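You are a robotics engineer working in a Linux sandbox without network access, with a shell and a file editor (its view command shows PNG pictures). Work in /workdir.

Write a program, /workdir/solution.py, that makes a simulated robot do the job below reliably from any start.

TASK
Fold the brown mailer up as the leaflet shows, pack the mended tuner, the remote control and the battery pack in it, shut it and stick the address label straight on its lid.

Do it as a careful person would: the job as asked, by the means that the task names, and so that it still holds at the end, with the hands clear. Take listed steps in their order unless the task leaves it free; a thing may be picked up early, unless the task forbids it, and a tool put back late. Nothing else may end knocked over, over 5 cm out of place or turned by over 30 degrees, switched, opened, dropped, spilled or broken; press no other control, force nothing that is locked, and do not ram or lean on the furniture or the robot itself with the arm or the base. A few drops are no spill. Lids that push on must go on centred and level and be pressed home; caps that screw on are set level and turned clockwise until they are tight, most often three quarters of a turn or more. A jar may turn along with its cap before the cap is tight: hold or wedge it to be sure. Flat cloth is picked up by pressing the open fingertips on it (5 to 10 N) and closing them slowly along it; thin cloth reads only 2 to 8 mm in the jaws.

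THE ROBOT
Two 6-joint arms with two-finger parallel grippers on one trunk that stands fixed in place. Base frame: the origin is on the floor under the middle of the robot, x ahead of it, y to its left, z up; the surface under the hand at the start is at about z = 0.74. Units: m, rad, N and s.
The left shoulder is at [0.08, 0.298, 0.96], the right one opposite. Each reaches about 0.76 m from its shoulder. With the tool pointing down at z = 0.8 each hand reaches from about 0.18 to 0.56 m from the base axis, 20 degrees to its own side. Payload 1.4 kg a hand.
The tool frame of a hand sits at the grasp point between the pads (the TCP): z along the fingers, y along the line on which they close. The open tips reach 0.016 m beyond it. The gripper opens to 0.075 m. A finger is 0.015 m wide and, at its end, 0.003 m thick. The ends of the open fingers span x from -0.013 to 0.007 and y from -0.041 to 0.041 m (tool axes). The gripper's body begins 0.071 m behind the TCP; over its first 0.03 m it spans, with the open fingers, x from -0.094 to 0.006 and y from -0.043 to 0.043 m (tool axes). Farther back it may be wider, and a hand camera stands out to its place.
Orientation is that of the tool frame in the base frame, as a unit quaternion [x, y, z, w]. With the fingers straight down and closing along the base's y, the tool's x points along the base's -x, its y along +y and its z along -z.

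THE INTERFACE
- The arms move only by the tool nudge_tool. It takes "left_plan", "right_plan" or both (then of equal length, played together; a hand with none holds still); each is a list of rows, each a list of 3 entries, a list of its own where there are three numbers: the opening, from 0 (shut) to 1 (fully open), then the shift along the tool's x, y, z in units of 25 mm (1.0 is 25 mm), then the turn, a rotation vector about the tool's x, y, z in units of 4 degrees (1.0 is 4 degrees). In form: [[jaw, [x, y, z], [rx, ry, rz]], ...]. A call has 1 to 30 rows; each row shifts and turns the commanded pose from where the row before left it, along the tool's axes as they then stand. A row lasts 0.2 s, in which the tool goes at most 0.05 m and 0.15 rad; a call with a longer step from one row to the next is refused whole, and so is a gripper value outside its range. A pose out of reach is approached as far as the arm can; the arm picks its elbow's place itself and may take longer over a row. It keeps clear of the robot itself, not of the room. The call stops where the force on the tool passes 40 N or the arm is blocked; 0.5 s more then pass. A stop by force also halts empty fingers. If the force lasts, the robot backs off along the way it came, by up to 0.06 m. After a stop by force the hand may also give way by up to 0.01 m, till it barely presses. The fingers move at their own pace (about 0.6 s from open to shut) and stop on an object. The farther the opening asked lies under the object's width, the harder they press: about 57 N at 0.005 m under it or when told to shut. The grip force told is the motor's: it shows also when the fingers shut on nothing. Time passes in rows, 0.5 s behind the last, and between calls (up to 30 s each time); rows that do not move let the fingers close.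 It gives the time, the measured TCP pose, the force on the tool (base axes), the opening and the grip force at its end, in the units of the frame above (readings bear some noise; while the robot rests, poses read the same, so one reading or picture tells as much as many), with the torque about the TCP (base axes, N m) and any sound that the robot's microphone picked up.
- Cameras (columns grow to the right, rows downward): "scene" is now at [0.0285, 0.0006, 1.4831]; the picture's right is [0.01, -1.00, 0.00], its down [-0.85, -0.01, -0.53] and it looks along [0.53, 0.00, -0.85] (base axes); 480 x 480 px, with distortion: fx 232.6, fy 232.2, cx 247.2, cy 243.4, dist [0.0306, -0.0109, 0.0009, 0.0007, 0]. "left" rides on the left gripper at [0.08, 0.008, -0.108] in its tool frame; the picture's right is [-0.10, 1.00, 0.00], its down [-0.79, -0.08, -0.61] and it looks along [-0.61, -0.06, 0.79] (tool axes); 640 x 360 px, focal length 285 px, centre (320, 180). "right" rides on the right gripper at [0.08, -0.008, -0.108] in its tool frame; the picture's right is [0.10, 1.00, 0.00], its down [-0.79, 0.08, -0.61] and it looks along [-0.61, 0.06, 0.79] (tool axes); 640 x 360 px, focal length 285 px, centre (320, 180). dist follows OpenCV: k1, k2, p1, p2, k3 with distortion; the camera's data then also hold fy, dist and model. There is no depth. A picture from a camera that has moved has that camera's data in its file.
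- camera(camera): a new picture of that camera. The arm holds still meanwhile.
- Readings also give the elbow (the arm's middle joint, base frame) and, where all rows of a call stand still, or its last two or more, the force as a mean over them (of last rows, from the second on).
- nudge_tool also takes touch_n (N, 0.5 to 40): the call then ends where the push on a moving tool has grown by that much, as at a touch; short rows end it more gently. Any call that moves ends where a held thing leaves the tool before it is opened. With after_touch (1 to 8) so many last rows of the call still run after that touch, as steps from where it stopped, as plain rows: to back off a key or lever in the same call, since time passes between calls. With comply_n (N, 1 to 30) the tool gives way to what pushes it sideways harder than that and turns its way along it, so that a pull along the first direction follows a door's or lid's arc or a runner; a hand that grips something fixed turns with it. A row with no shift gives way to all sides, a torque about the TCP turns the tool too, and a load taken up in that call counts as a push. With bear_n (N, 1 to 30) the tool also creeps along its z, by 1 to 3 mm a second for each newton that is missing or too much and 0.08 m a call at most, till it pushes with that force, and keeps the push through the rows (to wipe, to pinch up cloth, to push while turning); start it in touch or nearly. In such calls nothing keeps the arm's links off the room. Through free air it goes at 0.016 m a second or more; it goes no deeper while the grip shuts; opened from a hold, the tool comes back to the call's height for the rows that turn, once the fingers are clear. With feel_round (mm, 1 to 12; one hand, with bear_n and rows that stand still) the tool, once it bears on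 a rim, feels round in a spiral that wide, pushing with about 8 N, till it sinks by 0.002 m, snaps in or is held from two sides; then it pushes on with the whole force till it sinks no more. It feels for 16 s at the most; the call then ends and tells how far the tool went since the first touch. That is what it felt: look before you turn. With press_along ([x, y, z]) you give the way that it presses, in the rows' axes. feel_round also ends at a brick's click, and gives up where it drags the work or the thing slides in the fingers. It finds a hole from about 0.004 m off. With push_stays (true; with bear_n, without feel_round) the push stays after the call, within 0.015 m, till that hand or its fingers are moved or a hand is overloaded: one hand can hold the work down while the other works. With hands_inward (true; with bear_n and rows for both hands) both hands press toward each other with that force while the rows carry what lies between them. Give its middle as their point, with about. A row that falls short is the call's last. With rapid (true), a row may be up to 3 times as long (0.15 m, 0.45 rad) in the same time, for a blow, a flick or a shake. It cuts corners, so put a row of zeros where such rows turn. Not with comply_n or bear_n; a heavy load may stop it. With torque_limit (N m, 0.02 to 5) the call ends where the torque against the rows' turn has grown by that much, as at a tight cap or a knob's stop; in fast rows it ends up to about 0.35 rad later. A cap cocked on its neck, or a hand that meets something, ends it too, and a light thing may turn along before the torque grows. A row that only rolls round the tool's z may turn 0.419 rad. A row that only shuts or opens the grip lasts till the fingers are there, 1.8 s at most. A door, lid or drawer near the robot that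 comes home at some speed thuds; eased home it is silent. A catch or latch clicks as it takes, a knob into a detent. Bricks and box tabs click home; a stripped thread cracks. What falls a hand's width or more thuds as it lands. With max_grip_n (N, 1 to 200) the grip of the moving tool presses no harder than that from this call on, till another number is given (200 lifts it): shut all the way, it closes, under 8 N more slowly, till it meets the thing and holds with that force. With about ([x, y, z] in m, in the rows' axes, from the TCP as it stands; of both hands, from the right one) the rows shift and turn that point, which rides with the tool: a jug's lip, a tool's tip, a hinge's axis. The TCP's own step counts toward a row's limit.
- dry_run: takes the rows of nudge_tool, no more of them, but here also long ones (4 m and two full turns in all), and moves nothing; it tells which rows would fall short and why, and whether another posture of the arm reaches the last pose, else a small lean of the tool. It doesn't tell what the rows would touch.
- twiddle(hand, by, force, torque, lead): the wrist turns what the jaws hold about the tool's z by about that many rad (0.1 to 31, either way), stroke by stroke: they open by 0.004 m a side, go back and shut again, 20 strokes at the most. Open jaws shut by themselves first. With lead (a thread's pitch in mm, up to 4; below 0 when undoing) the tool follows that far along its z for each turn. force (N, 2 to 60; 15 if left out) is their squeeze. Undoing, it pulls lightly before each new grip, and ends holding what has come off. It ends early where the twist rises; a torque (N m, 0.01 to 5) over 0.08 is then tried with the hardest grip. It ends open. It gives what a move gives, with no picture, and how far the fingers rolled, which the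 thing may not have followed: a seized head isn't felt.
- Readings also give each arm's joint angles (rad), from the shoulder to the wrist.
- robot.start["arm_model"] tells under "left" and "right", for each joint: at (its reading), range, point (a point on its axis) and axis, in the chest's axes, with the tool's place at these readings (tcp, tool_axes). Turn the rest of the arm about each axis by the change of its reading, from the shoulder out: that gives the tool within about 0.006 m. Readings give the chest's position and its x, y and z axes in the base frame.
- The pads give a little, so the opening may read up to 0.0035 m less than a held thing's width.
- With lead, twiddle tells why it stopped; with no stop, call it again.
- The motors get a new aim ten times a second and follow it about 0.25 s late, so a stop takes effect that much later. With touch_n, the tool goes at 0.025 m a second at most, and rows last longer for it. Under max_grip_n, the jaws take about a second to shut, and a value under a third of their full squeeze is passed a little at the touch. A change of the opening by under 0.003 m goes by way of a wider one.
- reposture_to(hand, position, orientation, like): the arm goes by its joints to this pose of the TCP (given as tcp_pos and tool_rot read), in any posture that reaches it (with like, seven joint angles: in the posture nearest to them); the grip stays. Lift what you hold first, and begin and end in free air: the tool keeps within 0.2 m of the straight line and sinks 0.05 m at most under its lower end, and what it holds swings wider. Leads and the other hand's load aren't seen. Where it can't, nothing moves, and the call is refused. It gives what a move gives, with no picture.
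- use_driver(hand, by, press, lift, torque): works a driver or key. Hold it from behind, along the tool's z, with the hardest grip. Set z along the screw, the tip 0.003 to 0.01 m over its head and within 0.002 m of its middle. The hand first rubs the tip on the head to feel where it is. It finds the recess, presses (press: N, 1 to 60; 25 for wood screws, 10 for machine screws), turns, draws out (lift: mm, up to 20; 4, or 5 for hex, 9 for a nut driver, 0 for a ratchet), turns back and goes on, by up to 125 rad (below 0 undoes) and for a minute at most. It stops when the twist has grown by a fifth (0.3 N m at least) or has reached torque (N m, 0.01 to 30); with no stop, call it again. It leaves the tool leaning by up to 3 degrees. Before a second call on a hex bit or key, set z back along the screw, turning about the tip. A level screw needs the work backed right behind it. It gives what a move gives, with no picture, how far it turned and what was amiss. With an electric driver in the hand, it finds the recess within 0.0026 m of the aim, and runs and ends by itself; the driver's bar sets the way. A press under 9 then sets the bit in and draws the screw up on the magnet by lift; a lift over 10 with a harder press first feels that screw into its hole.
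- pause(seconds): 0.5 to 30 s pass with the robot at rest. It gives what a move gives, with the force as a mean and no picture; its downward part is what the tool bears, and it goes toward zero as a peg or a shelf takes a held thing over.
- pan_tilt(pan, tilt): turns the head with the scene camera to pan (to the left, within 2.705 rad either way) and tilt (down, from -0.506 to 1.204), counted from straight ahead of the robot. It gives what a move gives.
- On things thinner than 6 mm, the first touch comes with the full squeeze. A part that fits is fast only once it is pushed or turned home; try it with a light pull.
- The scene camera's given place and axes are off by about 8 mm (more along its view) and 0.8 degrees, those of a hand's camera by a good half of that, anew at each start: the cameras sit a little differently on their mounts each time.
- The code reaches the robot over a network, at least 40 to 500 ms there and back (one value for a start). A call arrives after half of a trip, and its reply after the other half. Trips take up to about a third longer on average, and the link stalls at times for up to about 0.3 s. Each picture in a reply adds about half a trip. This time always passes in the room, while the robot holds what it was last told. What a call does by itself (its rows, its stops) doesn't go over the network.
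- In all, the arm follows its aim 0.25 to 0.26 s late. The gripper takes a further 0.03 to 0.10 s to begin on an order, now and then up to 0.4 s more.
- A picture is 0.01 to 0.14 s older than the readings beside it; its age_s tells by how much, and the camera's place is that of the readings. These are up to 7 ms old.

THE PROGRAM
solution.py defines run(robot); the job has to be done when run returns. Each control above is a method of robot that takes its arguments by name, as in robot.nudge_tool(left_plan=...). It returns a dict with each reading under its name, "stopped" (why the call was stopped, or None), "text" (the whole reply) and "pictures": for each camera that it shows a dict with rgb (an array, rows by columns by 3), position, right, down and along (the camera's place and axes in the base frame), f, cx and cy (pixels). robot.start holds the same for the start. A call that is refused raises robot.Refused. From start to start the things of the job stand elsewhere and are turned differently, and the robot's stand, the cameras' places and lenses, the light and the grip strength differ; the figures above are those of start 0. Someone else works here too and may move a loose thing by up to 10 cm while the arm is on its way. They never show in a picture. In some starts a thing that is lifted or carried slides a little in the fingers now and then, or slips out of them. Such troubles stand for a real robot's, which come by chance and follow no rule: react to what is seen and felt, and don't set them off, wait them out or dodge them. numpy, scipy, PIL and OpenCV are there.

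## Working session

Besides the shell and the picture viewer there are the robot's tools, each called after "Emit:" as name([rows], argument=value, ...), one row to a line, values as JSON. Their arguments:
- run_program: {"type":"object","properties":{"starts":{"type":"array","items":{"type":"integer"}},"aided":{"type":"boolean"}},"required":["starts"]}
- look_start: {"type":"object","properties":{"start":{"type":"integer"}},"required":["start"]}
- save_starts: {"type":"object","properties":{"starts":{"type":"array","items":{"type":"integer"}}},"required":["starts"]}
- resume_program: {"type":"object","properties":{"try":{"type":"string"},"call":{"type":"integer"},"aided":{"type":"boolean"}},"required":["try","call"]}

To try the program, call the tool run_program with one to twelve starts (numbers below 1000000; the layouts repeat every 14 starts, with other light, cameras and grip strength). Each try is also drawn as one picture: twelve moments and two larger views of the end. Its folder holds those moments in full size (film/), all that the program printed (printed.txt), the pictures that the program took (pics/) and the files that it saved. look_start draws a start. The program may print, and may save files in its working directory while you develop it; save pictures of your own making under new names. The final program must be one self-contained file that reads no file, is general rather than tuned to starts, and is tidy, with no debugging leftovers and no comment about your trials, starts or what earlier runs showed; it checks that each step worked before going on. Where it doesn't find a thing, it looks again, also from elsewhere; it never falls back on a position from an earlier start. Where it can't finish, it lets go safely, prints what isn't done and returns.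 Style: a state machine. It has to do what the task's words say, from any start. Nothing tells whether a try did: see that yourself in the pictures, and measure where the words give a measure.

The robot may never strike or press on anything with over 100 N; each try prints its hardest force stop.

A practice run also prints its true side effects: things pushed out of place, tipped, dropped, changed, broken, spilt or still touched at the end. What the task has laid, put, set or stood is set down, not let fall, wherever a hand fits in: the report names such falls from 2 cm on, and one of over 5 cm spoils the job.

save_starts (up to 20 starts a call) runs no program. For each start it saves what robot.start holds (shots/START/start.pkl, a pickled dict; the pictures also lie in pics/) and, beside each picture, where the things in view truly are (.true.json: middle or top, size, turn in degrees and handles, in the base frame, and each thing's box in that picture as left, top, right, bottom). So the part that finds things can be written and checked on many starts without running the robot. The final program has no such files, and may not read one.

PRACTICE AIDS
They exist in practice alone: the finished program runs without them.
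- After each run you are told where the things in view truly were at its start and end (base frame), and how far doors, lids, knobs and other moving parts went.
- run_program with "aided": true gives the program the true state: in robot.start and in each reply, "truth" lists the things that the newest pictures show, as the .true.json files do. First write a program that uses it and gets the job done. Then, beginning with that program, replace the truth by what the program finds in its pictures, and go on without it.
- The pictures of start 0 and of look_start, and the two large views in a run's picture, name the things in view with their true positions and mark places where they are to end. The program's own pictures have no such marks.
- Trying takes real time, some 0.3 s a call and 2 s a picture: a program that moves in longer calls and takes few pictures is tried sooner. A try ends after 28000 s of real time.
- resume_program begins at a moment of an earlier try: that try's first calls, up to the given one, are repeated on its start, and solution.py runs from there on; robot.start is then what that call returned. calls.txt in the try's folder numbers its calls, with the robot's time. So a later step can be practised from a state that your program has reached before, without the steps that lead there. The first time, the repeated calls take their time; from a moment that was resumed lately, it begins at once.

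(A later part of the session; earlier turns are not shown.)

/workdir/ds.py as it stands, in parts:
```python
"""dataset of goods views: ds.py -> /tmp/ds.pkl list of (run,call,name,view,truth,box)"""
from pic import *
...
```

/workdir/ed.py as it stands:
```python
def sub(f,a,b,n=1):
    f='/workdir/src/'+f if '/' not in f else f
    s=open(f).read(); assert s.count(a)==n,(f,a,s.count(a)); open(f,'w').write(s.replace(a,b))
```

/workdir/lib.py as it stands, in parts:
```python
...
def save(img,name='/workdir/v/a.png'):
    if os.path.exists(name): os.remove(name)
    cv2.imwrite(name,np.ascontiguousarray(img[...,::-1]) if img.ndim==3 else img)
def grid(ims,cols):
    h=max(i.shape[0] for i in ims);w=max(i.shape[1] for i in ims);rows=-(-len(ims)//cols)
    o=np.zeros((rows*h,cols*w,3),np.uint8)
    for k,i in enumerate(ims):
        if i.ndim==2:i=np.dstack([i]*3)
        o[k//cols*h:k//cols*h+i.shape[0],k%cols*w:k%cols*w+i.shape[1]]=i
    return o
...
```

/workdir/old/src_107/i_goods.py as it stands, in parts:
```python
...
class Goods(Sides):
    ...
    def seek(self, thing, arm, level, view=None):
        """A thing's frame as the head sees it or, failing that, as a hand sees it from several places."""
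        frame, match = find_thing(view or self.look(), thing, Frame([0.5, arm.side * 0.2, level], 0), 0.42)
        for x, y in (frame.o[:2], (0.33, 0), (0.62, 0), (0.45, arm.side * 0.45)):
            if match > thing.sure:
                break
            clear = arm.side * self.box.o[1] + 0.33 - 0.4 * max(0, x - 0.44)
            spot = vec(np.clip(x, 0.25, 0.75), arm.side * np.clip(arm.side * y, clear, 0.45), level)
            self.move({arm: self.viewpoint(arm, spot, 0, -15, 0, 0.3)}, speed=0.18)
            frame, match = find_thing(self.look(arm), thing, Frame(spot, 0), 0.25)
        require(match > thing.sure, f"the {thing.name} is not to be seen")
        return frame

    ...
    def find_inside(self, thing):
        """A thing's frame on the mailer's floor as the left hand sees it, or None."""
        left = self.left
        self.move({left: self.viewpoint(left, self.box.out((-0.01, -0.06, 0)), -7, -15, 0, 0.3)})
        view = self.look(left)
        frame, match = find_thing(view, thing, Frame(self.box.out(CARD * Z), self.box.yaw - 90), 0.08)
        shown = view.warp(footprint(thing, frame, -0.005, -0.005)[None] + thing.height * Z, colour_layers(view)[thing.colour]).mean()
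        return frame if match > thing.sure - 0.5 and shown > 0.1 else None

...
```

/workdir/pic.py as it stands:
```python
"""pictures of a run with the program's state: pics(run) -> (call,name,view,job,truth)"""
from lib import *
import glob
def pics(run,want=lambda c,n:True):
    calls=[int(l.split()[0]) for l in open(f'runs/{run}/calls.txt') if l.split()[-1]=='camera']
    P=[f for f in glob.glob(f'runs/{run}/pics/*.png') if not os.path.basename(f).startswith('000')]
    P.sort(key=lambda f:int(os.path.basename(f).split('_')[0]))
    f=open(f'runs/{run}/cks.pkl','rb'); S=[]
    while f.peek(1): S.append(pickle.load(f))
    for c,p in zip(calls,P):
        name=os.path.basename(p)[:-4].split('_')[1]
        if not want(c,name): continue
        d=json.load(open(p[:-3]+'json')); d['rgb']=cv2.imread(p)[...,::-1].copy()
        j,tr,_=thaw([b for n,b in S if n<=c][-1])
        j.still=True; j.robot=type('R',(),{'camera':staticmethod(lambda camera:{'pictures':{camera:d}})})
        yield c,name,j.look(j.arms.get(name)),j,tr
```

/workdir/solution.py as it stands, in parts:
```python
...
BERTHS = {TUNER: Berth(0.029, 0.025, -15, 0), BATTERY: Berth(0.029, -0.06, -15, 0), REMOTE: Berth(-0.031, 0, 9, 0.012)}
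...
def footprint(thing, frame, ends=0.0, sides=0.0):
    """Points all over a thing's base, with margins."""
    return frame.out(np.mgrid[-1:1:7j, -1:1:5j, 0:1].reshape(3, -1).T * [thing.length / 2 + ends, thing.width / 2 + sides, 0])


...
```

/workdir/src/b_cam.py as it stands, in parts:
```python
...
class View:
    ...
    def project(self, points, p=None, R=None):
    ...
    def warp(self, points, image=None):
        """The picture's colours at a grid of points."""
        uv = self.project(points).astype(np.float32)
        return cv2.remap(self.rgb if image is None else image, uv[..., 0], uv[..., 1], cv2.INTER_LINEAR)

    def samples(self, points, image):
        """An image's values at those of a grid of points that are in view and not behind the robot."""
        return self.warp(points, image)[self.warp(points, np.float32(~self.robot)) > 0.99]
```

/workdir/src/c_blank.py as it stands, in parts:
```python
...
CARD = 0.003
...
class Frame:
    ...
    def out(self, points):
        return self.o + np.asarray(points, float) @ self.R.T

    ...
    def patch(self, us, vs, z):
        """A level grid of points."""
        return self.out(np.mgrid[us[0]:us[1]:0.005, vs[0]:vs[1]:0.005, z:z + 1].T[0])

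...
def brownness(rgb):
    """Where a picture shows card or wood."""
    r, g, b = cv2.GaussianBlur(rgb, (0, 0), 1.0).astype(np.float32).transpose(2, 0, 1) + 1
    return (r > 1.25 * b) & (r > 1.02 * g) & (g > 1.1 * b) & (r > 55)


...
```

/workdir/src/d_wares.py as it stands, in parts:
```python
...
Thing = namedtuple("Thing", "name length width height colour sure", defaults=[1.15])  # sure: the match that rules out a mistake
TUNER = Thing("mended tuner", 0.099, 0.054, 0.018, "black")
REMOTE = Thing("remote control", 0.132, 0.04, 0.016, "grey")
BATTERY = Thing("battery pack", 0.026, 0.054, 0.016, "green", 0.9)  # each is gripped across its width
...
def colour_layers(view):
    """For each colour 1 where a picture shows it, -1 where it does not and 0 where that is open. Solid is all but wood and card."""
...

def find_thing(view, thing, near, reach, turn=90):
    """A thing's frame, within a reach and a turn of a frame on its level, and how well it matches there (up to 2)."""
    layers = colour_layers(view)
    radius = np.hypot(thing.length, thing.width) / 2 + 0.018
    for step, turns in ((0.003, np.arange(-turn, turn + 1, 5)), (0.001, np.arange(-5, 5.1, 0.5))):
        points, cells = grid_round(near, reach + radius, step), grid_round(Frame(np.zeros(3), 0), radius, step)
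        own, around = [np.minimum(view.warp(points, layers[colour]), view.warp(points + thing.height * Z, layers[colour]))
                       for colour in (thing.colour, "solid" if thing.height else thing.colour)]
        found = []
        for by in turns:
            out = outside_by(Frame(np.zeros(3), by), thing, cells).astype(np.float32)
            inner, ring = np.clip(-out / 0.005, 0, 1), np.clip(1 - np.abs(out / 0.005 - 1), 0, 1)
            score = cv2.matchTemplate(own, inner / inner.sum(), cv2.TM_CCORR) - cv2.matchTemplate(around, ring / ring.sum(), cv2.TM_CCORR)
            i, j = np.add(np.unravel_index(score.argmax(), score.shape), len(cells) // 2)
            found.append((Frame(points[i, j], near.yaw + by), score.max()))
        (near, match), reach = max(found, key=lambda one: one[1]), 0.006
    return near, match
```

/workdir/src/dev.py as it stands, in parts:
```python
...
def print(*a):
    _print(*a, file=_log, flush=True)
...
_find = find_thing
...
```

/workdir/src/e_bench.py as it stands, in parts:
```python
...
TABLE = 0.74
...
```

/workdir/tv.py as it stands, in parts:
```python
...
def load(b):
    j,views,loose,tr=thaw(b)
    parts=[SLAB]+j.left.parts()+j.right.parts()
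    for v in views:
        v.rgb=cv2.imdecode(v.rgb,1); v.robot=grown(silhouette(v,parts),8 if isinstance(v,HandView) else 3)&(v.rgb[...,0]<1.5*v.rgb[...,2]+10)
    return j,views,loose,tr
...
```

View /workdir/v/a.png

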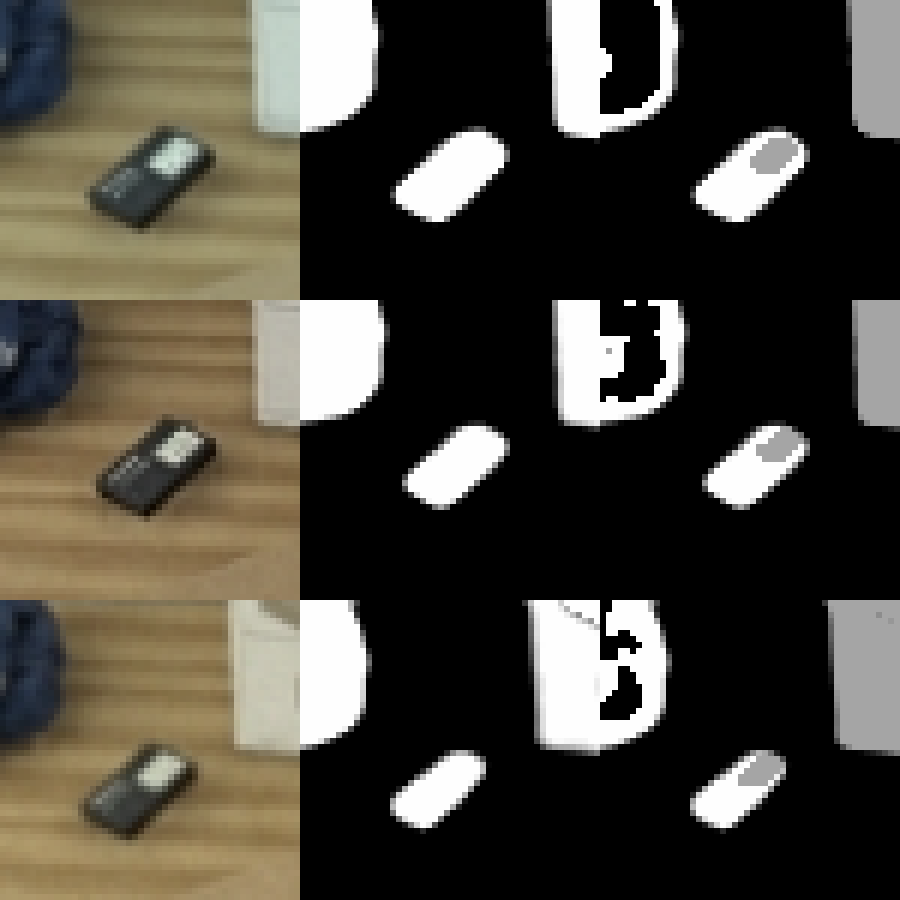

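```bash
cd /workdir && cat > dv.py <<'E'
from lib import *
D=pickle.load(open('/tmp/ds.pkl','rb'))
print(len(D), sorted({k for d in D for k in d[5]}))
R=[]
for run,c,name,tag,v,tr,box,goods in D:
    if 'mended tuner' not in goods: continue
    t=tr['mended tuner']; F=Frame([*t['centre'][:2],TABLE],t['yaw'])
    r,g,b=cv2.GaussianBlur(v.rgb.astype(np.float32),(0,0),0.7).transpose(2,0,1)
    br=brownness(v.rgb); light=(r+g+b); light=light/np.median(np.r_[light[br],350]); light=light.astype(np.float32)
    P=F.patch((-0.045,0.045),(-0.022,0.022),0.018)
    s=v.samples(P,light)
    if len(s)<0.8*P.shape[0]*P.shape[1]: continue
    sh=[k for k in tr if 'shirt' in k]
    q=''
    if sh:
        G=Frame([*tr[sh[0]]['centre'][:2],TABLE],tr[sh[0]]['yaw']); w=v.samples(G.patch((-0.09,0.09),(-0.09,0.09),0.01),light)
        if len(w)>20: q=np.percentile(w,[10,50,90]).round(2)
    R.append((name,round(float(np.percentile(s,50)),2),run,c,np.percentile(s,[10,30,50,65]).round(2),q))
for n in ('scene','left'):
    X=sorted([r for r in R if r[0]==n],key=lambda r:-r[1])
    for r in X[:10]+X[10::12]: print(*r)
E
python3 dv.py
```

```text
207 ['address label', 'battery pack', 'black button', 'black socket collar', 'block battery', 'blue t-shirt', 'brown mailer', 'brown mailer back wall', 'brown mailer front wall', 'brown mailer inside', 'brown mailer left back ear', 'brown mailer left front ear', 'brown mailer left inner wall', 'brown mailer left lid wing', 'brown mailer left outer wall', 'brown mailer left wall top', 'brown mailer lid', 'brown mailer right back ear', 'brown mailer right front ear', 'brown mailer right inner wall', 'brown mailer right lid wing', 'brown mailer right outer wall', 'brown mailer right wall top', 'brown mailer tuck flap', 'display block', 'folded grey t-shirt',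 'green t-shirt', 'label feeder', 'mailer leaflet', 'mended tuner', 'parts board', 'range knob', 'remote control', 'white button']
scene 0.99 108_start84 45 [0.65 0.89 0.99 1.04] [0.81 0.87 1.17]
scene 0.99 108_start84 111 [0.66 0.88 0.99 1.04] [0.8  0.87 1.16]
scene 0.97 108_start83 44 [0.54 0.73 0.97 1.08] [0.79 0.86 1.31]
scene 0.91 106_start77 45 [0.55 0.75 0.91 1.03] [0.79 0.85 1.24]
scene 0.9 105_start65 44 [0.57 0.72 0.9  1.07] [0.81 0.87 1.36]
scene 0.9 108_start86 44 [0.53 0.68 0.9  1.02] [0.8  0.86 1.29]
scene 0.87 105_start56 44 [0.55 0.72 0.87 0.94] [0.8  0.88 1.31]
scene 0.87 108_start77 44 [0.53 0.71 0.87 0.98] [0.76 0.81 1.18]
scene 0.86 105_start69 44 [0.56 0.65 0.86 0.99] [0.84 0.9  1.33]
scene 0.85 105_start61 426 [0.58 0.67 0.85 1.05] [0.87 0.94 1.38]
scene 0.84 105_start64 435 [0.53 0.66 0.84 0.95] [0.79 0.86 1.23]
scene 0.81 108_start80 44 [0.56 0.66 0.81 0.93] [0.81 0.9  1.35]
scene 0.78 106_start57 480 [0.63 0.68 0.78 0.97] [0.85 0.91 1.35]
scene 0.76 106_start57 44 [0.46 0.59 0.76 0.87] [0.79 0.83 1.11]
scene 0.72 108_start86 437 [0.57 0.6  0.72 0.92] [0.89 0.94 1.41]
scene 0.59 105_start63 44 [0.45 0.54 0.59 0.7 ] [0.75 0.8  1.19]
left 0.85 108_start87 77 [0.54 0.63 0.85 1.08] [0.94 1.1  1.45]
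left 0.78 106_start74 48 [0.54 0.59 0.78 1.12] [0.88 0.94 1.07]
left 0.77 106_start73 59 [0.53 0.56 0.77 1.  ] [0.96 1.02 1.09]
left 0.73 108_start88 47 [0.52 0.57 0.73 1.1 ] [0.84 0.9  1.  ]
left 0.71 105_start61 47 [0.54 0.57 0.71 1.  ] [0.89 0.98 1.34]
left 0.71 108_start75 47 [0.5  0.53 0.71 0.92] [0.83 0.92 1.3 ]
left 0.68 106_start75 47 [0.5  0.53 0.68 0.93] [0.82 0.91 1.29]
left 0.66 106_start72 47 [0.49 0.52 0.66 0.98] [0.88 0.97 1.27]
left 0.63 105_start58 49 [0.48 0.5  0.63 0.91] [0.88 0.95 1.27]
left 0.62 106_start70 50 [0.51 0.54 0.62 0.8 ] [0.76 0.78 0.8 ]
left 0.61 106_start76 54 [0.41 0.56 0.61 0.66] 
left 0.47 105_start68 393 [0.4  0.42 0.47 0.65] [0.83 0.87 0.99]
left 0.44 105_start63 60 [0.39 0.41 0.44 0.49] [0.88 0.95 1.02]
left 0.43 108_start87 47 [0.39 0.41 0.43 0.53] [0.99 1.03 1.11]
left 0.41 106_start71 59 [0.35 0.37 0.41 0.59] [0.84 0.9  1.03]
left 0.38 106_start75 59 [0.34 0.36 0.38 0.5 ] [0.68 0.71 0.73]
```

```bash
cd /workdir && cat > dv2.py <<'E'
from lib import *
D=pickle.load(open('/tmp/ds.pkl','rb'))
ims=[]
for run,c,name,tag,v,tr,box,goods in D:
    if run=='108_start84' and c in (45,48,58):
        L=colour_layers(v); B=Frame([0.35,0.5,TABLE],0)
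        u,w=np.meshgrid(np.arange(0.2,-0.2,-0.0013),np.arange(0.2,-0.2,-0.0013),indexing='ij'); P=B.out(np.stack([u,w,0*u],-1))
        ims+=[v.warp(P),((v.warp(P,L['solid'])+1)*127).astype(np.uint8),((v.warp(P,L['black'])+1)*127).astype(np.uint8)]
save(grid(ims,3))
E
python3 dv2.py
```

```text
(no output)
```

View /workdir/v/a.png

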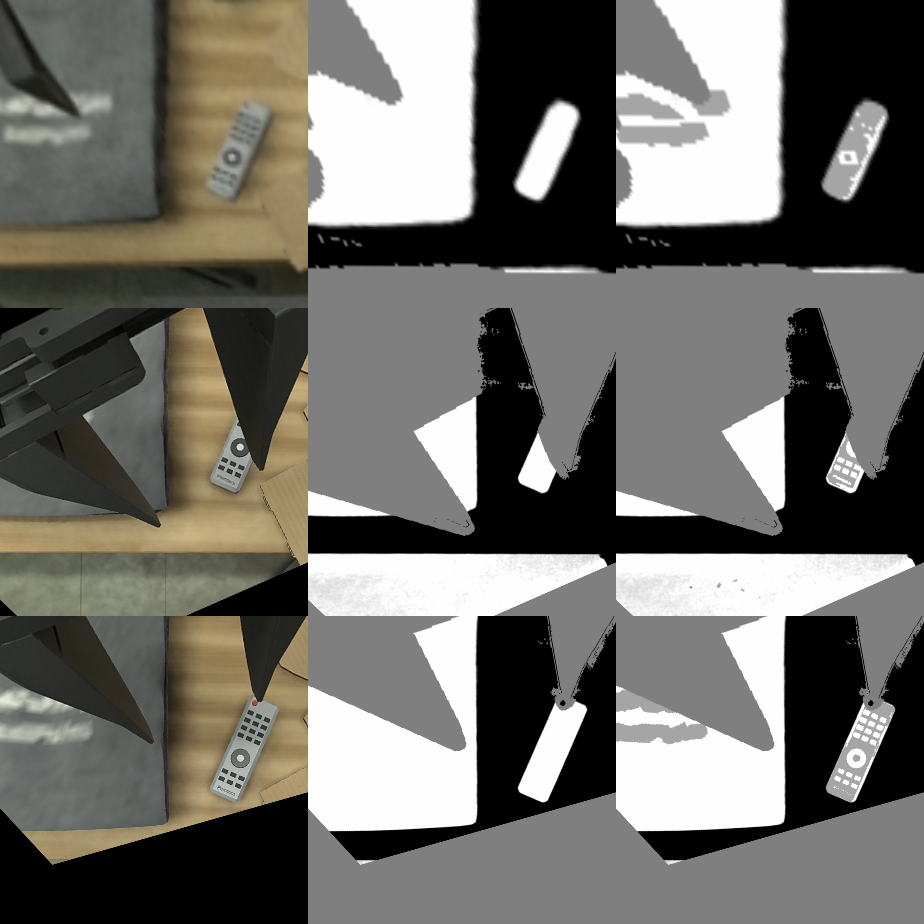

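```bash
cd /workdir && cat > de.py <<'E'
"""true against best false match of the goods over /tmp/ds.pkl; SUBS= for variants"""
from lib import *
import copy
D=pickle.load(open('/tmp/ds.pkl','rb'))
from lib import _find
R={}
things=[t for t in BERTHS if t.name[0] in (sys.argv[1] if sys.argv[1:] else 'mrb')]
for k,(run,c,name,tag,v,tr,box,goods) in enumerate(D):
    if name=='left' and k%2 and '84' not in run: continue
    for th in things:
        if th.name not in goods: continue
        t=tr[th.name]; F=Frame([*t['centre'][:2],TABLE],t['yaw'])
        P=F.patch((-th.length/2,th.length/2),(-th.width/2,th.width/2),0.018)
        vis=len(v.samples(P,np.float32(v.robot)))/P.shape[0]/P.shape[1]
        m=_find(v,th,F,0.02,10)[1] if vis>0.9 else np.nan
        w=copy.copy(v); mask=np.zeros(v.robot.shape,np.uint8)
        if vis>0:
            pts=np.vstack([footprint(th,F,0.012,0.012),footprint(th,F,0.012,0.012)+0.02*Z])
            cv2.fillConvexPoly(mask,cv2.convexHull(np.clip(v.project(pts),-2000,2000).astype(np.int32)),1); w.rgb=v.rgb.copy(); w.rgb[(mask>0)&~v.robot]=(150,120,80)
        if name=='scene': G,f=_find(w,th,Frame([0.5,0.2,TABLE],0),0.42)
        else:
            s=v.p+v.R[:,2]*(TABLE-v.p[2])/v.R[2,2]; G,f=_find(w,th,Frame(s,0),0.25)
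        R.setdefault((th.name,name),[]).append((m,f,run,c,G.o[:2].round(2)))
for key,X in R.items():
    m=np.array([x[0] for x in X]); f=np.array([x[1] for x in X])
    print(key,len(X),'true',np.sort(m)[:6].round(2),'med %.2f'%np.nanmedian(m),'false',np.sort(f)[::-1][:6].round(2),'margin',np.sort(m-f)[:4].round(2))
    print('    ',[(x[2][4:],x[3],x[4].tolist()) for x in sorted(X,key=lambda x:-x[1])[:4]])
E
(time python3 de.py > /tmp/de0.txt) 2>&1 | grep real &
SUBS='np.where(light < 1, 1, 0.3)=>np.interp(light, (0.65, 0.8, 1.0, 1.2), (1, 0.6, 0.6, 0.3))' python3 de.py m > /tmp/de1.txt; wait; cat /tmp/de0.txt /tmp/de1.txt
```

```text
real	2m5.296s
('mended tuner', 'scene') 74 true [0.   0.84 0.87 1.04 1.05 1.09] med 1.30 false [1.15 1.02 1.02 1.   0.99 0.99] margin [-1.15 -0.11 -0.09  0.08]
     [('start76', 44, [0.8, 0.48]), ('start69', 378, [0.76, -0.14]), ('start69', 420, [0.76, -0.14]), ('start69', 44, [0.28, 0.48])]
('battery pack', 'scene') 90 true [0.08 0.38 0.42 0.42 0.43 0.43] med 0.56 false [0.79 0.79 0.75 0.73 0.72 0.7 ] margin [-0.59 -0.22 -0.2  -0.15]
     [('start61', 426, [0.65, -0.22]), ('start71', 44, [0.65, -0.21]), ('start71', 439, [0.65, -0.22]), ('start66', 45, [0.59, -0.22])]
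('remote control', 'scene') 92 true [0.   0.07 0.1  0.2  0.2  0.21] med 0.25 false [1.17 1.14 1.13 1.13 1.13 1.13] margin [-0.94 -0.92 -0.92 -0.91]
     [('start71', 44, [0.31, 0.27]), ('start80', 462, [0.5, 0.37]), ('start81', 422, [0.47, 0.3]), ('start69', 378, [0.79, -0.05])]
('mended tuner', 'left') 55 true [1.07 1.08 1.37 1.4  1.5  1.51] med 1.55 false [1.32 1.29 1.18 1.14 1.11 1.1 ] margin [-0.03  0.03  0.34  0.44]
     [('start76', 50, [0.31, 0.38]), ('start62', 50, [0.32, 0.37]), ('start76', 50, [0.32, 0.38]), ('start84', 58, [0.33, 0.51])]
('battery pack', 'left') 57 true [0.07 0.45 0.53 0.53 0.56 0.58] med 0.65 false [0.7  0.69 0.69 0.68 0.68 0.68] margin [-0.55 -0.21 -0.15 -0.13]
     [('start84', 55, [0.81, 0.32]), ('start62', 74, [0.83, 0.31]), ('start80', 47, [0.62, 0.1]), ('start59', 59, [0.44, 0.1])]
('remote control', 'left') 57 true [-0.02 -0.01  0.18  0.2   0.21  0.21] med 0.22 false [1.29 1.23 1.23 1.21 1.21 1.19] margin [-0.91 -0.83 -0.81 -0.77]
     [('start88', 71, [0.93, 0.0]), ('start77', 446, [0.77, 0.07]), ('start81', 60, [0.91, -0.19]), ('start61', 429, [0.87, 0.2])]
('mended tuner', 'scene') 74 true [0.   0.82 0.84 1.01 1.01 1.05] med 1.26 false [1.15 1.03 1.02 0.99 0.99 0.98] margin [-1.15  0.04  0.07  0.14]
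     [('start76', 44, [0.8, 0.48]), ('start69', 378, [0.76, -0.14]), ('start69', 420, [0.76, -0.14]), ('start80', 462, [0.62, 0.38])]
('mended tuner', 'left') 55 true [1.05 1.05 1.34 1.38 1.49 1.5 ] med 1.53 false [1.11 1.07 1.04 1.02 1.02 1.  ] margin [0.03 0.23 0.33 0.5 ]
     [('start76', 50, [0.31, 0.38]), ('start62', 50, [0.32, 0.37]), ('start80', 465, [0.62, 0.39]), ('start76', 50, [0.34, 0.38])]
```

```bash
cd /workdir && sed -i "s/t\['yaw'\])$/t['yaw']+90*(th is not TUNER))/" de.py && cp src/d_wares.py /tmp/d_wares_old.py && (python3 de.py rb > /tmp/de0.txt &) ; sleep 5; python3 - <<'E'
from ed import sub
sub('d_wares.py','np.where(light < 1, 1, 0.3)','np.interp(light, (0.65, 0.8, 1, 1.2), (1, 0.6, 0.6, 0.3))')
sub('d_wares.py','''            inner, ring = np.clip(-out / 0.005, 0, 1), np.clip(1 - np.abs(out / 0.005 - 1), 0, 1)
            score = cv2.matchTemplate(own, inner / inner.sum(), cv2.TM_CCORR) - cv2.matchTemplate(around, ring / ring.sum(), cv2.TM_CCORR)
''','''            inner, ring, halo = [np.clip(share, 0, 1) for share in (-out / 0.005, 1 - np.abs(out / 0.005 - 1), 1 - np.abs(out / 0.003 - 3.5))]
            score = mean_under(own, inner) - mean_under(around, ring) - mean_under(np.maximum(around, 0), halo)
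''')
sub('d_wares.py','''def find_thing(''','''def mean_under(image, weights):
    return cv2.matchTemplate(image, weights / weights.sum(), cv2.TM_CCORR)


def find_thing(''')
E
python3 de.py > /tmp/de1.txt; cat /tmp/de0.txt; echo; cat /tmp/de1.txt
```

```text
('battery pack', 'scene') 90 true [0.13 1.04 1.12 1.12 1.14 1.22] med 1.48 false [0.79 0.79 0.75 0.73 0.72 0.7 ] margin [-0.55  0.45  0.57  0.59]
     [('start61', 426, [0.65, -0.22]), ('start71', 44, [0.65, -0.21]), ('start71', 439, [0.65, -0.22]), ('start66', 45, [0.59, -0.22])]
('remote control', 'scene') 92 true [0.   1.64 1.65 1.65 1.66 1.67] med 1.84 false [1.17 1.13 1.13 1.12 1.12 1.11] margin [-0.56  0.59  0.6   0.64]
     [('start71', 44, [0.31, 0.27]), ('start69', 378, [0.79, -0.05]), ('start69', 420, [0.79, -0.05]), ('start83', 433, [0.78, -0.05])]
('battery pack', 'left') 57 true [0.82 1.23 1.24 1.28 1.41 1.42] med 1.59 false [0.7  0.69 0.69 0.68 0.68 0.68] margin [0.19 0.56 0.58 0.62]
     [('start84', 55, [0.81, 0.32]), ('start62', 74, [0.83, 0.31]), ('start80', 47, [0.62, 0.1]), ('start59', 59, [0.44, 0.1])]
('remote control', 'left') 57 true [1.45 1.52 1.55 1.55 1.59 1.59] med 1.59 false [1.29 1.23 1.23 1.21 1.21 1.19] margin [0.49 0.57 0.58 0.59]
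     [('start88', 71, [0.93, 0.0]), ('start77', 446, [0.77, 0.07]), ('start81', 60, [0.91, -0.19]), ('start61', 429, [0.87, 0.2])]

('mended tuner', 'scene') 74 true [0.   0.82 0.84 1.01 1.01 1.05] med 1.26 false [1.01 1.   0.99 0.97 0.96 0.96] margin [-0.83  0.1   0.13  0.22]
     [('start69', 378, [0.76, -0.14]), ('start69', 420, [0.76, -0.14]), ('start80', 462, [0.62, 0.38]), ('start64', 435, [0.7, -0.2])]
('battery pack', 'scene') 90 true [0.13 1.01 1.04 1.12 1.14 1.22] med 1.48 false [0.67 0.43 0.43 0.43 0.43 0.43] margin [-0.55  0.61  0.64  0.73]
     [('start76', 44, [0.48, 0.62]), ('start73', 437, [0.18, 0.48]), ('start73', 44, [0.18, 0.48]), ('start69', 378, [0.2, 0.49])]
('remote control', 'scene') 92 true [0.   1.64 1.65 1.65 1.65 1.66] med 1.84 false [1.17 1.11 1.11 1.09 1.08 1.08] margin [-0.5   0.59  0.6   0.63]
     [('start71', 44, [0.31, 0.27]), ('start57', 46, [0.31, 0.29]), ('start57', 57, [0.3, 0.26]), ('start71', 439, [0.34, 0.34])]
('mended tuner', 'left') 55 true [1.01 1.05 1.3  1.34 1.45 1.49] med 1.53 false [1.04 1.01 0.99 0.93 0.92 0.91] margin [0.12 0.26 0.35 0.67]
     [('start80', 465, [0.62, 0.39]), ('start76', 50, [0.32, 0.38]), ('start62', 50, [0.32, 0.37]), ('start88', 47, [0.32, 0.25])]
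('battery pack', 'left') 57 true [0.65 1.23 1.24 1.28 1.39 1.42] med 1.59 false [0.7  0.69 0.69 0.68 0.68 0.68] margin [0.03 0.56 0.58 0.62]
     [('start84', 55, [0.81, 0.32]), ('start62', 74, [0.83, 0.31]), ('start80', 47, [0.62, 0.1]), ('start59', 59, [0.44, 0.1])]
('remote control', 'left') 57 true [1.45 1.52 1.53 1.53 1.55 1.55] med 1.55 false [1.21 1.21 1.16 1.1  1.07 1.06] margin [0.58 0.62 0.69 0.86]
     [('start74', 60, [0.76, -0.13]), ('start88', 71, [0.93, 0.0]), ('start81', 60, [0.91, -0.19]), ('start76', 74, [0.94, -0.1])]
```

```bash
cd /workdir && sed -n 36,62p src/d_wares.py && grep -h -A1 "find_inside" runs/10[68]_*/log.txt | grep FIND | awk '{print $2,$4}' | sort | awk '{a[$1]=a[$1]" "$2} END{for(k in a)print k,a[k]}'; grep -m3 FIND runs/106_start76/log.txt runs/108_start76/log.txt
```

```text
def mean_under(image, weights):
    return cv2.matchTemplate(image, weights / weights.sum(), cv2.TM_CCORR)


def find_thing(view, thing, near, reach, turn=90):
    """A thing's frame, within a reach and a turn of a frame on its level, and how well it matches there (up to 2)."""
    layers = colour_layers(view)
    radius = np.hypot(thing.length, thing.width) / 2 + 0.018
    for step, turns in ((0.003, np.arange(-turn, turn + 1, 5)), (0.001, np.arange(-5, 5.1, 0.5))):
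        points, cells = grid_round(near, reach + radius, step), grid_round(Frame(np.zeros(3), 0), radius, step)
        own, around = [np.minimum(view.warp(points, layers[colour]), view.warp(points + thing.height * Z, layers[colour]))
                       for colour in (thing.colour, "solid" if thing.height else thing.colour)]
        found = []
        for by in turns:
            out = outside_by(Frame(np.zeros(3), by), thing, cells).astype(np.float32)
            inner, ring, halo = [np.clip(share, 0, 1) for share in (-out / 0.005, 1 - np.abs(out / 0.005 - 1), 1 - np.abs(out / 0.003 - 3.5))]
            score = mean_under(own, inner) - mean_under(around, ring) - mean_under(np.maximum(around, 0), halo)
            i, j = np.add(np.unravel_index(score.argmax(), score.shape), len(cells) // 2)
            found.append((Frame(points[i, j], near.yaw + by), score.max()))
        (near, match), reach = max(found, key=lambda one: one[1]), 0.006
    return near, match
remote  m0.55 m0.58 m1.18 m1.64 m1.65 m1.65 m1.66 m1.67 m1.69 m1.69 m1.70 m1.70 m1.72 m1.73 m1.73 m1.75 m1.75 m1.75 m1.76 m1.77 m1.80 m1.92
batter  m0.48 m0.50 m0.50 m0.51 m0.82 m0.88 m0.90 m1.01 m1.04 m1.05 m1.06 m1.06 m1.10 m1.12 m1.13 m1.14 m1.19 m1.21 m1.23 m1.27 m1.32 m1.34 m1.44 m1.46
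mended  m0.60 m1.24 m1.31 m1.31 m1.32 m1.32 m1.34 m1.34 m1.34 m1.36 m1.36 m1.38 m1.38 m1.38 m1.41 m1.41 m1.41 m1.41 m1.42 m1.42 m1.44 m1.44
runs/106_start76/log.txt:   FIND mended scene m1.15 [800. 471.] 20.0 err(308,118,39.0) z0.749 t0
runs/106_start76/log.txt:   FIND batter scene m0.67 [481. 621.] -50.0 err(-161,353,-12.0) z0.748 t0
runs/106_start76/log.txt:   FIND batter left m0.49 [637. 508.] 31.0 err(-5,240,-21.0) z0.748 t0
runs/108_start76/log.txt:   FIND mended scene m1.05 [490. 361.] -16.0 err(-2,8,3.0) z0.749 t0
runs/108_start76/log.txt:   FIND mended left m1.59 [485. 359.] -20.0 err(-7,6,-1.0) z0.749 t0
runs/108_start76/log.txt:   FIND batter scene m1.31 [642. 273.] 50.0 err(-0,5,-2.0) z0.748 t0
```

```bash
cd /workdir && cat > di.py <<'E'
"""in-box matches with the present scoring"""
from pic import *
from lib import _find
import re
R={}
for d in sorted(glob.glob('runs/10[68]_start*')):
    run=os.path.basename(d)
    calls=[int(l.split()[0]) for l in open(f'runs/{run}/calls.txt') if l.split()[-1]=='camera']
    want={}; last=0
    for l in open(f'{d}/log.txt'):
        m=re.match(r'#(\d+) (\S+):',l)
        if m: last=int(m[1]); tag=m[2]
        if 'FIND' in l and 'find_inside' in tag: want[next(c for c in calls if c>last)]=l.split()[1]
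    for c,name,view,j,tr in pics(run,lambda c,n:c in want):
        for th in j.goods:
            F,m=_find(view,th,Frame(j.box.out(CARD*Z),j.box.yaw-90),0.08)
            shown=view.warp(footprint(th,F,-0.005,-0.005)[None]+th.height*Z,colour_layers(view)[th.colour]).mean()
            R.setdefault((th.name,th.name.startswith(want[c])),[]).append((round(float(m),2),round(float(shown),2)))
for k,v in R.items(): print(k,sorted(v,reverse=not k[1])[:10],len(v))
E
python3 di.py
```

```text
('mended tuner', True) [(0.6, -0.12), (1.2, 0.32), (1.24, 0.46), (1.28, 0.47), (1.28, 0.5), (1.28, 0.57), (1.3, 0.47), (1.3, 0.53), (1.3, 0.57), (1.3, 0.57)] 22
('battery pack', False) [(0.64, -0.03), (0.54, -0.0), (0.53, 0.0), (0.53, 0.0), (0.5, 0.0), (0.48, -0.01), (0.46, 0.0), (0.46, 0.0), (0.46, -0.03), (0.45, 0.0)] 22
('remote control', False) [(0.83, 0.14), (0.75, 0.23), (0.71, 0.24), (0.68, 0.27), (0.68, 0.05), (0.67, 0.18), (0.67, 0.17), (0.67, 0.06), (0.66, 0.27), (0.66, 0.15)] 46
('battery pack', True) [(0.48, -0.0), (0.5, -0.0), (0.5, 0.0), (0.51, 0.0), (0.73, 0.63), (0.81, 0.56), (0.88, 0.52), (0.9, 0.8), (1.01, 0.59), (1.01, 0.75)] 24
('remote control', True) [(0.48, 0.19), (0.52, 0.19), (1.11, 0.92), (1.56, 0.93), (1.58, 0.94), (1.58, 0.94), (1.6, 0.85), (1.61, 0.92), (1.62, 0.94), (1.63, 0.94)] 22
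```

```bash
cd /workdir && python3 - <<'E'
from ed import sub
sub('d_wares.py','0.016, "grey")','0.016, "grey", 1.3)')
sub('i_goods.py','and shown > 0.1 else','and shown > 0.2 else')
sub('i_goods.py','(0.33, 0), (0.62, 0), (0.45, arm.side * 0.45)','(0.38, 0), (0.72, 0), (0.5, arm.side * 0.45)')
E
cat src/j_lid.py; for s in 57 83 64 88; do echo == $s; python3 hist.py 108_start$s rw,lw,Lid,T 0 9999 2>/dev/null | tail -32 | grep -E "lower_lid|tuck_in|press_lid" | cut -c1-110; done
```

```text
# ---------------------------------------------------------------- shutting the lid

SHUT = {"back": 88.5, "lid": 93, "tuck": 86, LEFT_WING: 90, RIGHT_WING: 90}
AJAR = {"lid": 59, "tuck": 32}
LID_TOP = 0.078


class Lid(Goods):
    def by_tuck(self, deg, jaw=0.0, out=0.0, down=0.0):
        """The left hand's pinch on its end of the tuck flap."""
        pose = self.on("tuck", {**self.folds, "tuck": max(deg, 0)}, (0.292 + out * sind(30), 0.064 + out * cosd(30), CARD / 2), ori(-120, 90, -90), jaw)
        return {self.left: pose.but(push=-down * Z)}

    def cup(self, arm, lid, v, ahead=0.036, behind=0.0, inward=0.0, closing=0.0):
        """The fingers round the lid's side edge, one behind the lid and one ahead of it, against the wing."""
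        s = arm.side
        return self.on("lid", {"back": self.folds["back"], "lid": lid}, (0.212, s * v, (ahead - behind) / 2),
                       ori(-s * 106, 90, -s * 90), ahead + behind, (0, -s * inward, closing))

    def bend_lid_wings(self):
        """Each hand takes its wing; one holds the lid while the other bends its wing far in."""
        left, right = self.both

        def wing(arm, deg, jaw=0.0, out=0.0, down=0.0):
            return {arm: self.by_wing(arm, self.folds["back"], self.folds["lid"], deg, 45, jaw, -down * Z, out, 0.216)}

        def as_they_stand(jaw, out=0.0):
            return {**wing(left, self.folds[LEFT_WING], jaw, out), **wing(right, self.folds[RIGHT_WING], jaw, out)}

        if self.folds[RIGHT_WING] < 35:
            self.move({right: self.at((-0.04, -0.22, 0.13), ori(0, 38), 0.04)}, speed=0.2)
            self.carry_tray(self.closing_place)
        self.move({arm: self.at((-0.01, arm.side * 0.23, 0.16), ori(-arm.side * 60, 45), 0.05) for arm in self.both}, speed=0.2)
        if min(self.folds[panel] for panel in WINGS) < 52:
            self.move(as_they_stand(0.05, 0.06), speed=0.15)
            self.locate("lid", *WINGS)
            self.move(as_they_stand(0.05, 0.05), as_they_stand(0.05), speed=0.08)
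            self.grip(self.both, 0.0, 60, rest=5)
            require(all(holds(arm, ONE_CARD) for arm in self.both), "a wing is not between the fingers")
            self.folds.update(back=88, lid=6)
            self.box = Frame(self.closing_place.o + 0.022 * X, self.closing_place.yaw)
            self.move(*[{**wing(left, deg, down=2), **wing(right, 20, down=2)} for deg in (35, 70, 95, 125)], speed=0.06)
            self.move(*[wing(left, deg, down=2) for deg in (95, 66)], *[wing(right, deg, down=2) for deg in (45, 70, 95, 125)], speed=0.06)
            self.folds.update(dict.fromkeys(WINGS, 62))
            self.move(wing(right, 95), as_they_stand(0.0), speed=0.08)
            self.grip(self.both, 0.03, rest=4)
            self.move(as_they_stand(0.03, 0.06))
            self.folds.update(back=86, lid=0)
        return "bend_tuck"

    def bend_tuck(self):
        left, right = self.both
        self.move({**self.by_tuck(self.folds["tuck"], 0.05, 0.07), right: self.cup(right, self.folds["lid"], 0.17)})
        self.locate("lid", "tuck", *WINGS)
        require(min(self.folds[panel] for panel in WINGS) > 45, "the lid's wings do not stay bent")
        if self.folds["tuck"] < 28:
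            self.move(self.by_tuck(self.folds["tuck"], 0.05, 0.05), self.by_tuck(self.folds["tuck"], 0.05), speed=0.08)
            self.grip([left], 0.0, 60, rest=5)
            require(holds(left, ONE_CARD), "the tuck flap is not between the fingers")
            self.folds.update(back=88, lid=3)
            self.move(*[self.by_tuck(deg, down=3) for deg in np.linspace(self.folds["tuck"], 88, 5)], speed=0.06)
            self.move(self.by_tuck(65, down=1), self.by_tuck(42), speed=0.08)
            self.grip([left], 0.03, rest=4)
            self.move(self.by_tuck(42, 0.03, 0.08))
            self.folds.update(back=86, lid=0, tuck=38)
        return "lower_lid"

    def lower_lid(self):
        """Both hands push the wings in and lower the lid till the wings are between the side walls; the right one then clamps its wing to the lid."""
        left, right = self.both

        def cups(lid, v, **more):
            return {arm: self.cup(arm, lid, v, **more) for arm in self.both}

        self.move(cups(self.folds["lid"], 0.165, behind=0.03))
        self.locate("lid", "tuck")
        require(self.folds["tuck"] > 22, "the tuck flap does not stay bent")
        lid = self.folds["lid"]
        self.move(cups(lid, 0.13, behind=0.03))
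        self.move(cups(lid, 0.1, behind=0.03, inward=1), cups(lid, 0.082, behind=0.02, inward=2), cups(lid + 2, 0.07, behind=0.002, inward=3), speed=0.04)
        self.folds["back"] = 89
        self.move(*[cups(deg, 0.069, inward=3, closing=1.4) for deg in np.linspace(min(lid + 10, 50), 50, 4)], speed=0.04)
        self.move({right: self.cup(right, 50, 0.066, 0.004, -0.004, 3, 1.4)}, speed=0.02, rest=4, max_grip_n=60)
        require(holds(right, (0.004, 0.012)), "the lid and its wing are not between the fingers")
        self.box = Frame(self.box.out((-0.012, 0, 0)), self.box.yaw)
        self.move({left: self.cup(left, 50, 0.1), right: self.cup(right, 50, 0.066, 0.004, -0.004).but(push=-1.5 * Z)}, {left: self.cup(left, 50, 0.15)}, speed=0.05)
        self.folds.update({"lid": 50, LEFT_WING: 86, RIGHT_WING: 172})
        return "tuck_in"

    def tuck_in(self):
        """The left fingers, astride the lid's front crease, fold the flap under and lead it in behind the front wall."""
        left, right = self.both

        def ridge(lid, tuck, on_flap, on_lid, load=0.0, flap_gap=0.0, lid_gap=0.0, down=0.0):
            folds = {"back": 90, "lid": lid, "tuck": tuck}
            a, b = folded("tuck", folds, (0.262 + on_flap, -0.02, -0.001 - flap_gap)), folded("lid", folds, (0.262 - on_lid, -0.02, -0.002 - lid_gap))
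            force, span = load * 0.2 / on_flap * placement("tuck", folds)[0][:, 2], b - a
            R = rot(Y, -np.degrees(np.arctan2(span[2], span[0]))) @ ori(-90, 35)
            return {left: self.at((a + b) / 2, R, np.linalg.norm(span), force - down * Z),
                    right: self.cup(right, lid, 0.066, 0.004, -0.004).but(push=-self.box.R @ force * (1, 1, 0.6) - 1.5 * Z)}

        self.move({left: self.at((-0.02, 0.15, 0.18), ori(-90, 60), 0.06)}, speed=0.15)
        self.locate("lid", LEFT_WING)
        require(self.folds["lid"] > 35 and self.folds[LEFT_WING] > 72, "the lid's wings are not between the side walls")
        self.folds["back"] = 89
        self.move(ridge(50, 38, 0.048, 0.015, 0, 0.02, 0.02), speed=0.15)
        self.move(ridge(50, 38, 0.048, 0.015, lid_gap=0.008), speed=0.05)
        self.move(ridge(50, 60, 0.048, 0.02, 0.5, lid_gap=0.008), ridge(50, 80, 0.046, 0.025, 0.9, lid_gap=0.008), speed=0.04)
        self.move(ridge(52, 100, 0.042, 0.032, 1.0), ridge(55, 120, 0.038, 0.035, 0.4), speed=0.04)
        self.move(ridge(68, 112, 0.038, 0.035, down=2), speed=0.04)
        self.move({right: self.cup(right, 68, 0.068, 0.016)}, rest=3)
        self.move({right: self.cup(right, 68, 0.14, 0.016)}, speed=0.06)
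        self.move({left: ridge(69, 96, 0.03, 0.035)[left].but(jaw=0.058, push=-3 * Z)}, rest=3, max_grip_n=200)
        self.folds.update({"lid": 69, "tuck": 95, RIGHT_WING: 90})
        return "press_lid"

    def on_lid(self, deg, down=0.0, above=0.0):
        return {self.left: self.at(folded("lid", {"back": 90, "lid": deg}, (0.227, 0, -0.003)) + above * Z, ori(-90, 35), 0.06, -down * Z, 1)}

    def press_lid(self):
        self.move(self.on_lid(80, 3), self.on_lid(90, 4), self.on_lid(90, 9), speed=0.03)
        self.move(self.on_lid(90), self.on_lid(90, above=0.03), speed=0.04)
        self.move({arm: self.at((-0.04, arm.side * 0.12, 0.16), ori(-arm.side * 50, 25), JAW_MAX) for arm in self.both})
        self.folds |= SHUT | AJAR
        views = self.match_mailer({"back": 6, "lid": 4}, [self.folds | SHUT])
        top = self.box.patch((-0.045, 0.045), (-0.08, 0.08), LID_TOP)
        if min(view.samples(top, np.float32(brownness(view.rgb))).mean() for view in views[:2]) < 0.93:
            self.folds |= AJAR
            raise Failed("the lid does not stay shut")
        self.fast |= SHUT
        return "turn_parcel"

    def return_to_lid(self):
        self.move(self.on_lid(self.folds["lid"], above=0.05), speed=0.18)
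        self.move(self.on_lid(self.folds["lid"]), speed=0.04)
        return "press_lid"

    def lift_lid(self):
        """A lid that has come down with its flap outside is lifted by the flap."""
        def under_flap(lid, v, gap):
            return {self.left: self.at(folded("tuck", {**self.folds, "lid": lid}, (0.305, v, CARD + gap)), ori(-90, 70))}

        lid = self.folds["lid"]
        self.move(under_flap(lid, 0.15, 0.012))
        self.move(under_flap(lid, 0.06, 0.012), under_flap(lid, 0.06, 0.003), under_flap(35, 0.06, 0.003), speed=0.05)
        self.move(under_flap(42, 0.16, 0.012))
        self.folds["lid"] = 44
        return "assess"
== 57
== 83
== 64
== 88
```

```bash
cd /workdir && for s in 57 83 64 88; do echo == $s; grep -E "^#[0-9]+ (lower_lid\+(1[5-9])|tuck_in|press_lid)" runs/108_start$s/log.txt | while read l; do n=$(echo $l | sed 's/#\([0-9]*\).*/\1/'); t=$(awk -v n=$n '$1==n{print $2,$3}' runs/108_start$s/calls.txt); echo "$t $l" | cut -d'|' -f1; done; done
```

```text
== 57
1266.9 s #763 lower_lid+15: (424,-4)y5 rw=172 
1269.7 s #764 lower_lid+18: (421,-2)y3 Lid=48 lw=88 
1272.8 s #765 tuck_in+12: (421,-2)y2 B=91 
1277.9 s #770 tuck_in+16: (422,-7)y-1  
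1279.4 s #771 tuck_in+17: (422,-7)y-1 T=45 
1282.3 s #772 tuck_in+18: (422,-8)y-1 T=84 
1284.3 s #773 tuck_in+19: (422,-9)y-1 Lid=54 T=116 
1286.2 s #774 tuck_in+20: (423,-9)y-1 Lid=66 T=112 
1287.7 s #775 tuck_in+21: (423,-9)y-1 rw=156 
1293.5 s #779 tuck_in+22: (425,-10)y-2 Lid=71 T=104 rw=103 
1295.6 s #780 tuck_in+23: (422,-9)y-3 F=84 T=100 
1300.2 s #781 press_lid+1: (420,-7)y-3 Lid=84 T=94 rw=105 
1303.1 s #782 press_lid+2: (420,-7)y-3 rw=106 
1308.1 s #783 press_lid+3: (420,-7)y-3  
== 83
1082.6 s #576 lower_lid+15: (424,4)y3 rw=172 
1085.7 s #577 lower_lid+18: (422,3)y1 lw=88 
1088.9 s #578 tuck_in+12: (422,3)y1 B=91 
1095.8 s #583 tuck_in+16: (420,-1)y-2  
1097.6 s #584 tuck_in+17: (421,-1)y-2 T=44 
1100.2 s #585 tuck_in+18: (420,-1)y-3 Lid=48 T=82 
1102.4 s #586 tuck_in+19: (420,-2)y-2 Lid=54 T=116 
1104.8 s #587 tuck_in+20: (421,-2)y-2 Lid=67 T=108 
1106.6 s #588 tuck_in+21: (422,-2)y-3 Lid=70 T=107 rw=157 
1109.0 s #589 tuck_in+22: (426,-7)y-5 Lid=71 T=100 rw=103 
1111.4 s #590 tuck_in+23: (425,-6)y-5 Lid=72 
1116.0 s #591 press_lid+1: (424,-6)y-5 Lid=83 T=94 rw=105 
1119.2 s #592 press_lid+2: (424,-6)y-5 rw=108 
1124.2 s #593 press_lid+3: (424,-6)y-5  
== 64
961.7 s #585 lower_lid+15: (418,0)y3 rw=172 
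964.5 s #586 lower_lid+18: (415,-2)y1 lw=88 
967.4 s #587 tuck_in+12: (415,-2)y1 B=91 
972.2 s #592 tuck_in+16: (410,-8)y-3  
973.8 s #593 tuck_in+17: (410,-8)y-3 Lid=47 T=46 
976.6 s #594 tuck_in+18: (410,-8)y-4 Lid=48 T=84 
978.6 s #595 tuck_in+19: (412,-8)y-5 Lid=54 T=116 
980.9 s #596 tuck_in+20: (414,-9)y-5 Lid=68 T=113 
982.9 s #597 tuck_in+21: (415,-9)y-5 Lid=70 T=110 rw=157 
985.7 s #598 tuck_in+22: (420,-11)y-6 Lid=72 T=99 rw=103 
987.9 s #599 tuck_in+23: (410,-9)y-8  
992.2 s #600 press_lid+1: (409,-8)y-8 Lid=91 T=88 
995.1 s #601 press_lid+2: (409,-8)y-8  
999.7 s #602 press_lid+3: (409,-8)y-8  
== 88
836.9 s #576 lower_lid+15: (410,-1)y1 Lid=48 rw=172 
839.5 s #577 lower_lid+18: (410,-3)y-1 Lid=46 lw=88 
842.8 s #578 tuck_in+12: (410,-3)y-1 B=90 
846.8 s #583 tuck_in+16: (406,-9)y-6  
848.2 s #584 tuck_in+17: (406,-9)y-6 T=48 
850.9 s #585 tuck_in+18: (405,-8)y-6 T=90 
852.7 s #586 tuck_in+19: (406,-9)y-6 Lid=53 T=123 
854.8 s #587 tuck_in+20: (406,-9)y-5 Lid=64 T=121 
856.8 s #588 tuck_in+21: (405,-9)y-5 Lid=66 T=123 rw=156 
858.8 s #589 tuck_in+22: (405,-11)y-6 T=122 rw=138 
860.8 s #590 tuck_in+23: (406,-10)y-6 Lid=71 T=99 rw=103 
865.0 s #591 press_lid+1: (405,-10)y-6 Lid=91 T=88 
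867.8 s #592 press_lid+2: (405,-10)y-6  
872.2 s #593 press_lid+3: (405,-10)y-6  
```

```bash
cd /workdir && cat gd.py | head -30; python3 gd.py 108 2>&1 | tail -40
```

```text
from lib import *
import glob
for d in sorted(glob.glob(f'/workdir/runs/{sys.argv[1]}*')):
    m=re.search(r'## bend_lid_wings call (\d+)',open(d+'/log.txt').read())
    if not m: continue
    j,T,n=thaw(stored(d.split('/')[-1],int(m[1]))); t=T['brown mailer']; B=Frame([*t['centre'][:2],TABLE],t['yaw']+90)
    print(d[-7:],*[f"{g.name[:3]}{tuple((B.into(vec(*T[g.name]['centre']))*1e3).round().astype(int).tolist())} y{wrap(T[g.name]['yaw']-t['yaw']):.0f} t{T[g.name]['tilt']}" for g in BERTHS],sep='  ')
start57  men(36, 18, 12) y0 t0  bat(30, -59, 11) y91 t0  rem(-16, -11, 11) y-92 t0
start64  men(34, 31, 12) y-178 t0  bat(27, -57, 11) y93 t0  rem(-19, -5, 11) y-93 t0
start75  men(34, 25, 12) y0 t0  bat(27, -58, 11) y-93 t0  rem(-17, 1, 11) y-93 t0
start77  men(34, 25, 12) y2 t0  bat(26, -57, 11) y-90 t0  rem(-20, 0, 11) y-92 t0
start79  men(33, 24, 12) y-1 t0  bat(25, -52, 11) y-92 t0  rem(-21, -2, 11) y-92 t0
start80  men(35, 26, 12) y0 t0  bat(29, -57, 11) y-90 t0  rem(-15, -2, 11) y87 t0
start83  men(35, 22, 12) y2 t0  bat(25, -66, 11) y-91 t0  rem(-20, -6, 11) y-92 t0
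start86  men(33, 29, 12) y-177 t0  bat(27, -55, 11) y90 t0  rem(-19, -6, 11) y-92 t0
start87  men(36, 25, 12) y0 t0  bat(26, -57, 11) y86 t0  rem(-20, -6, 11) y-94 t0
start88  men(34, 22, 12) y1 t0  bat(28, -60, 11) y91 t0  rem(-17, -5, 11) y-93 t0
```

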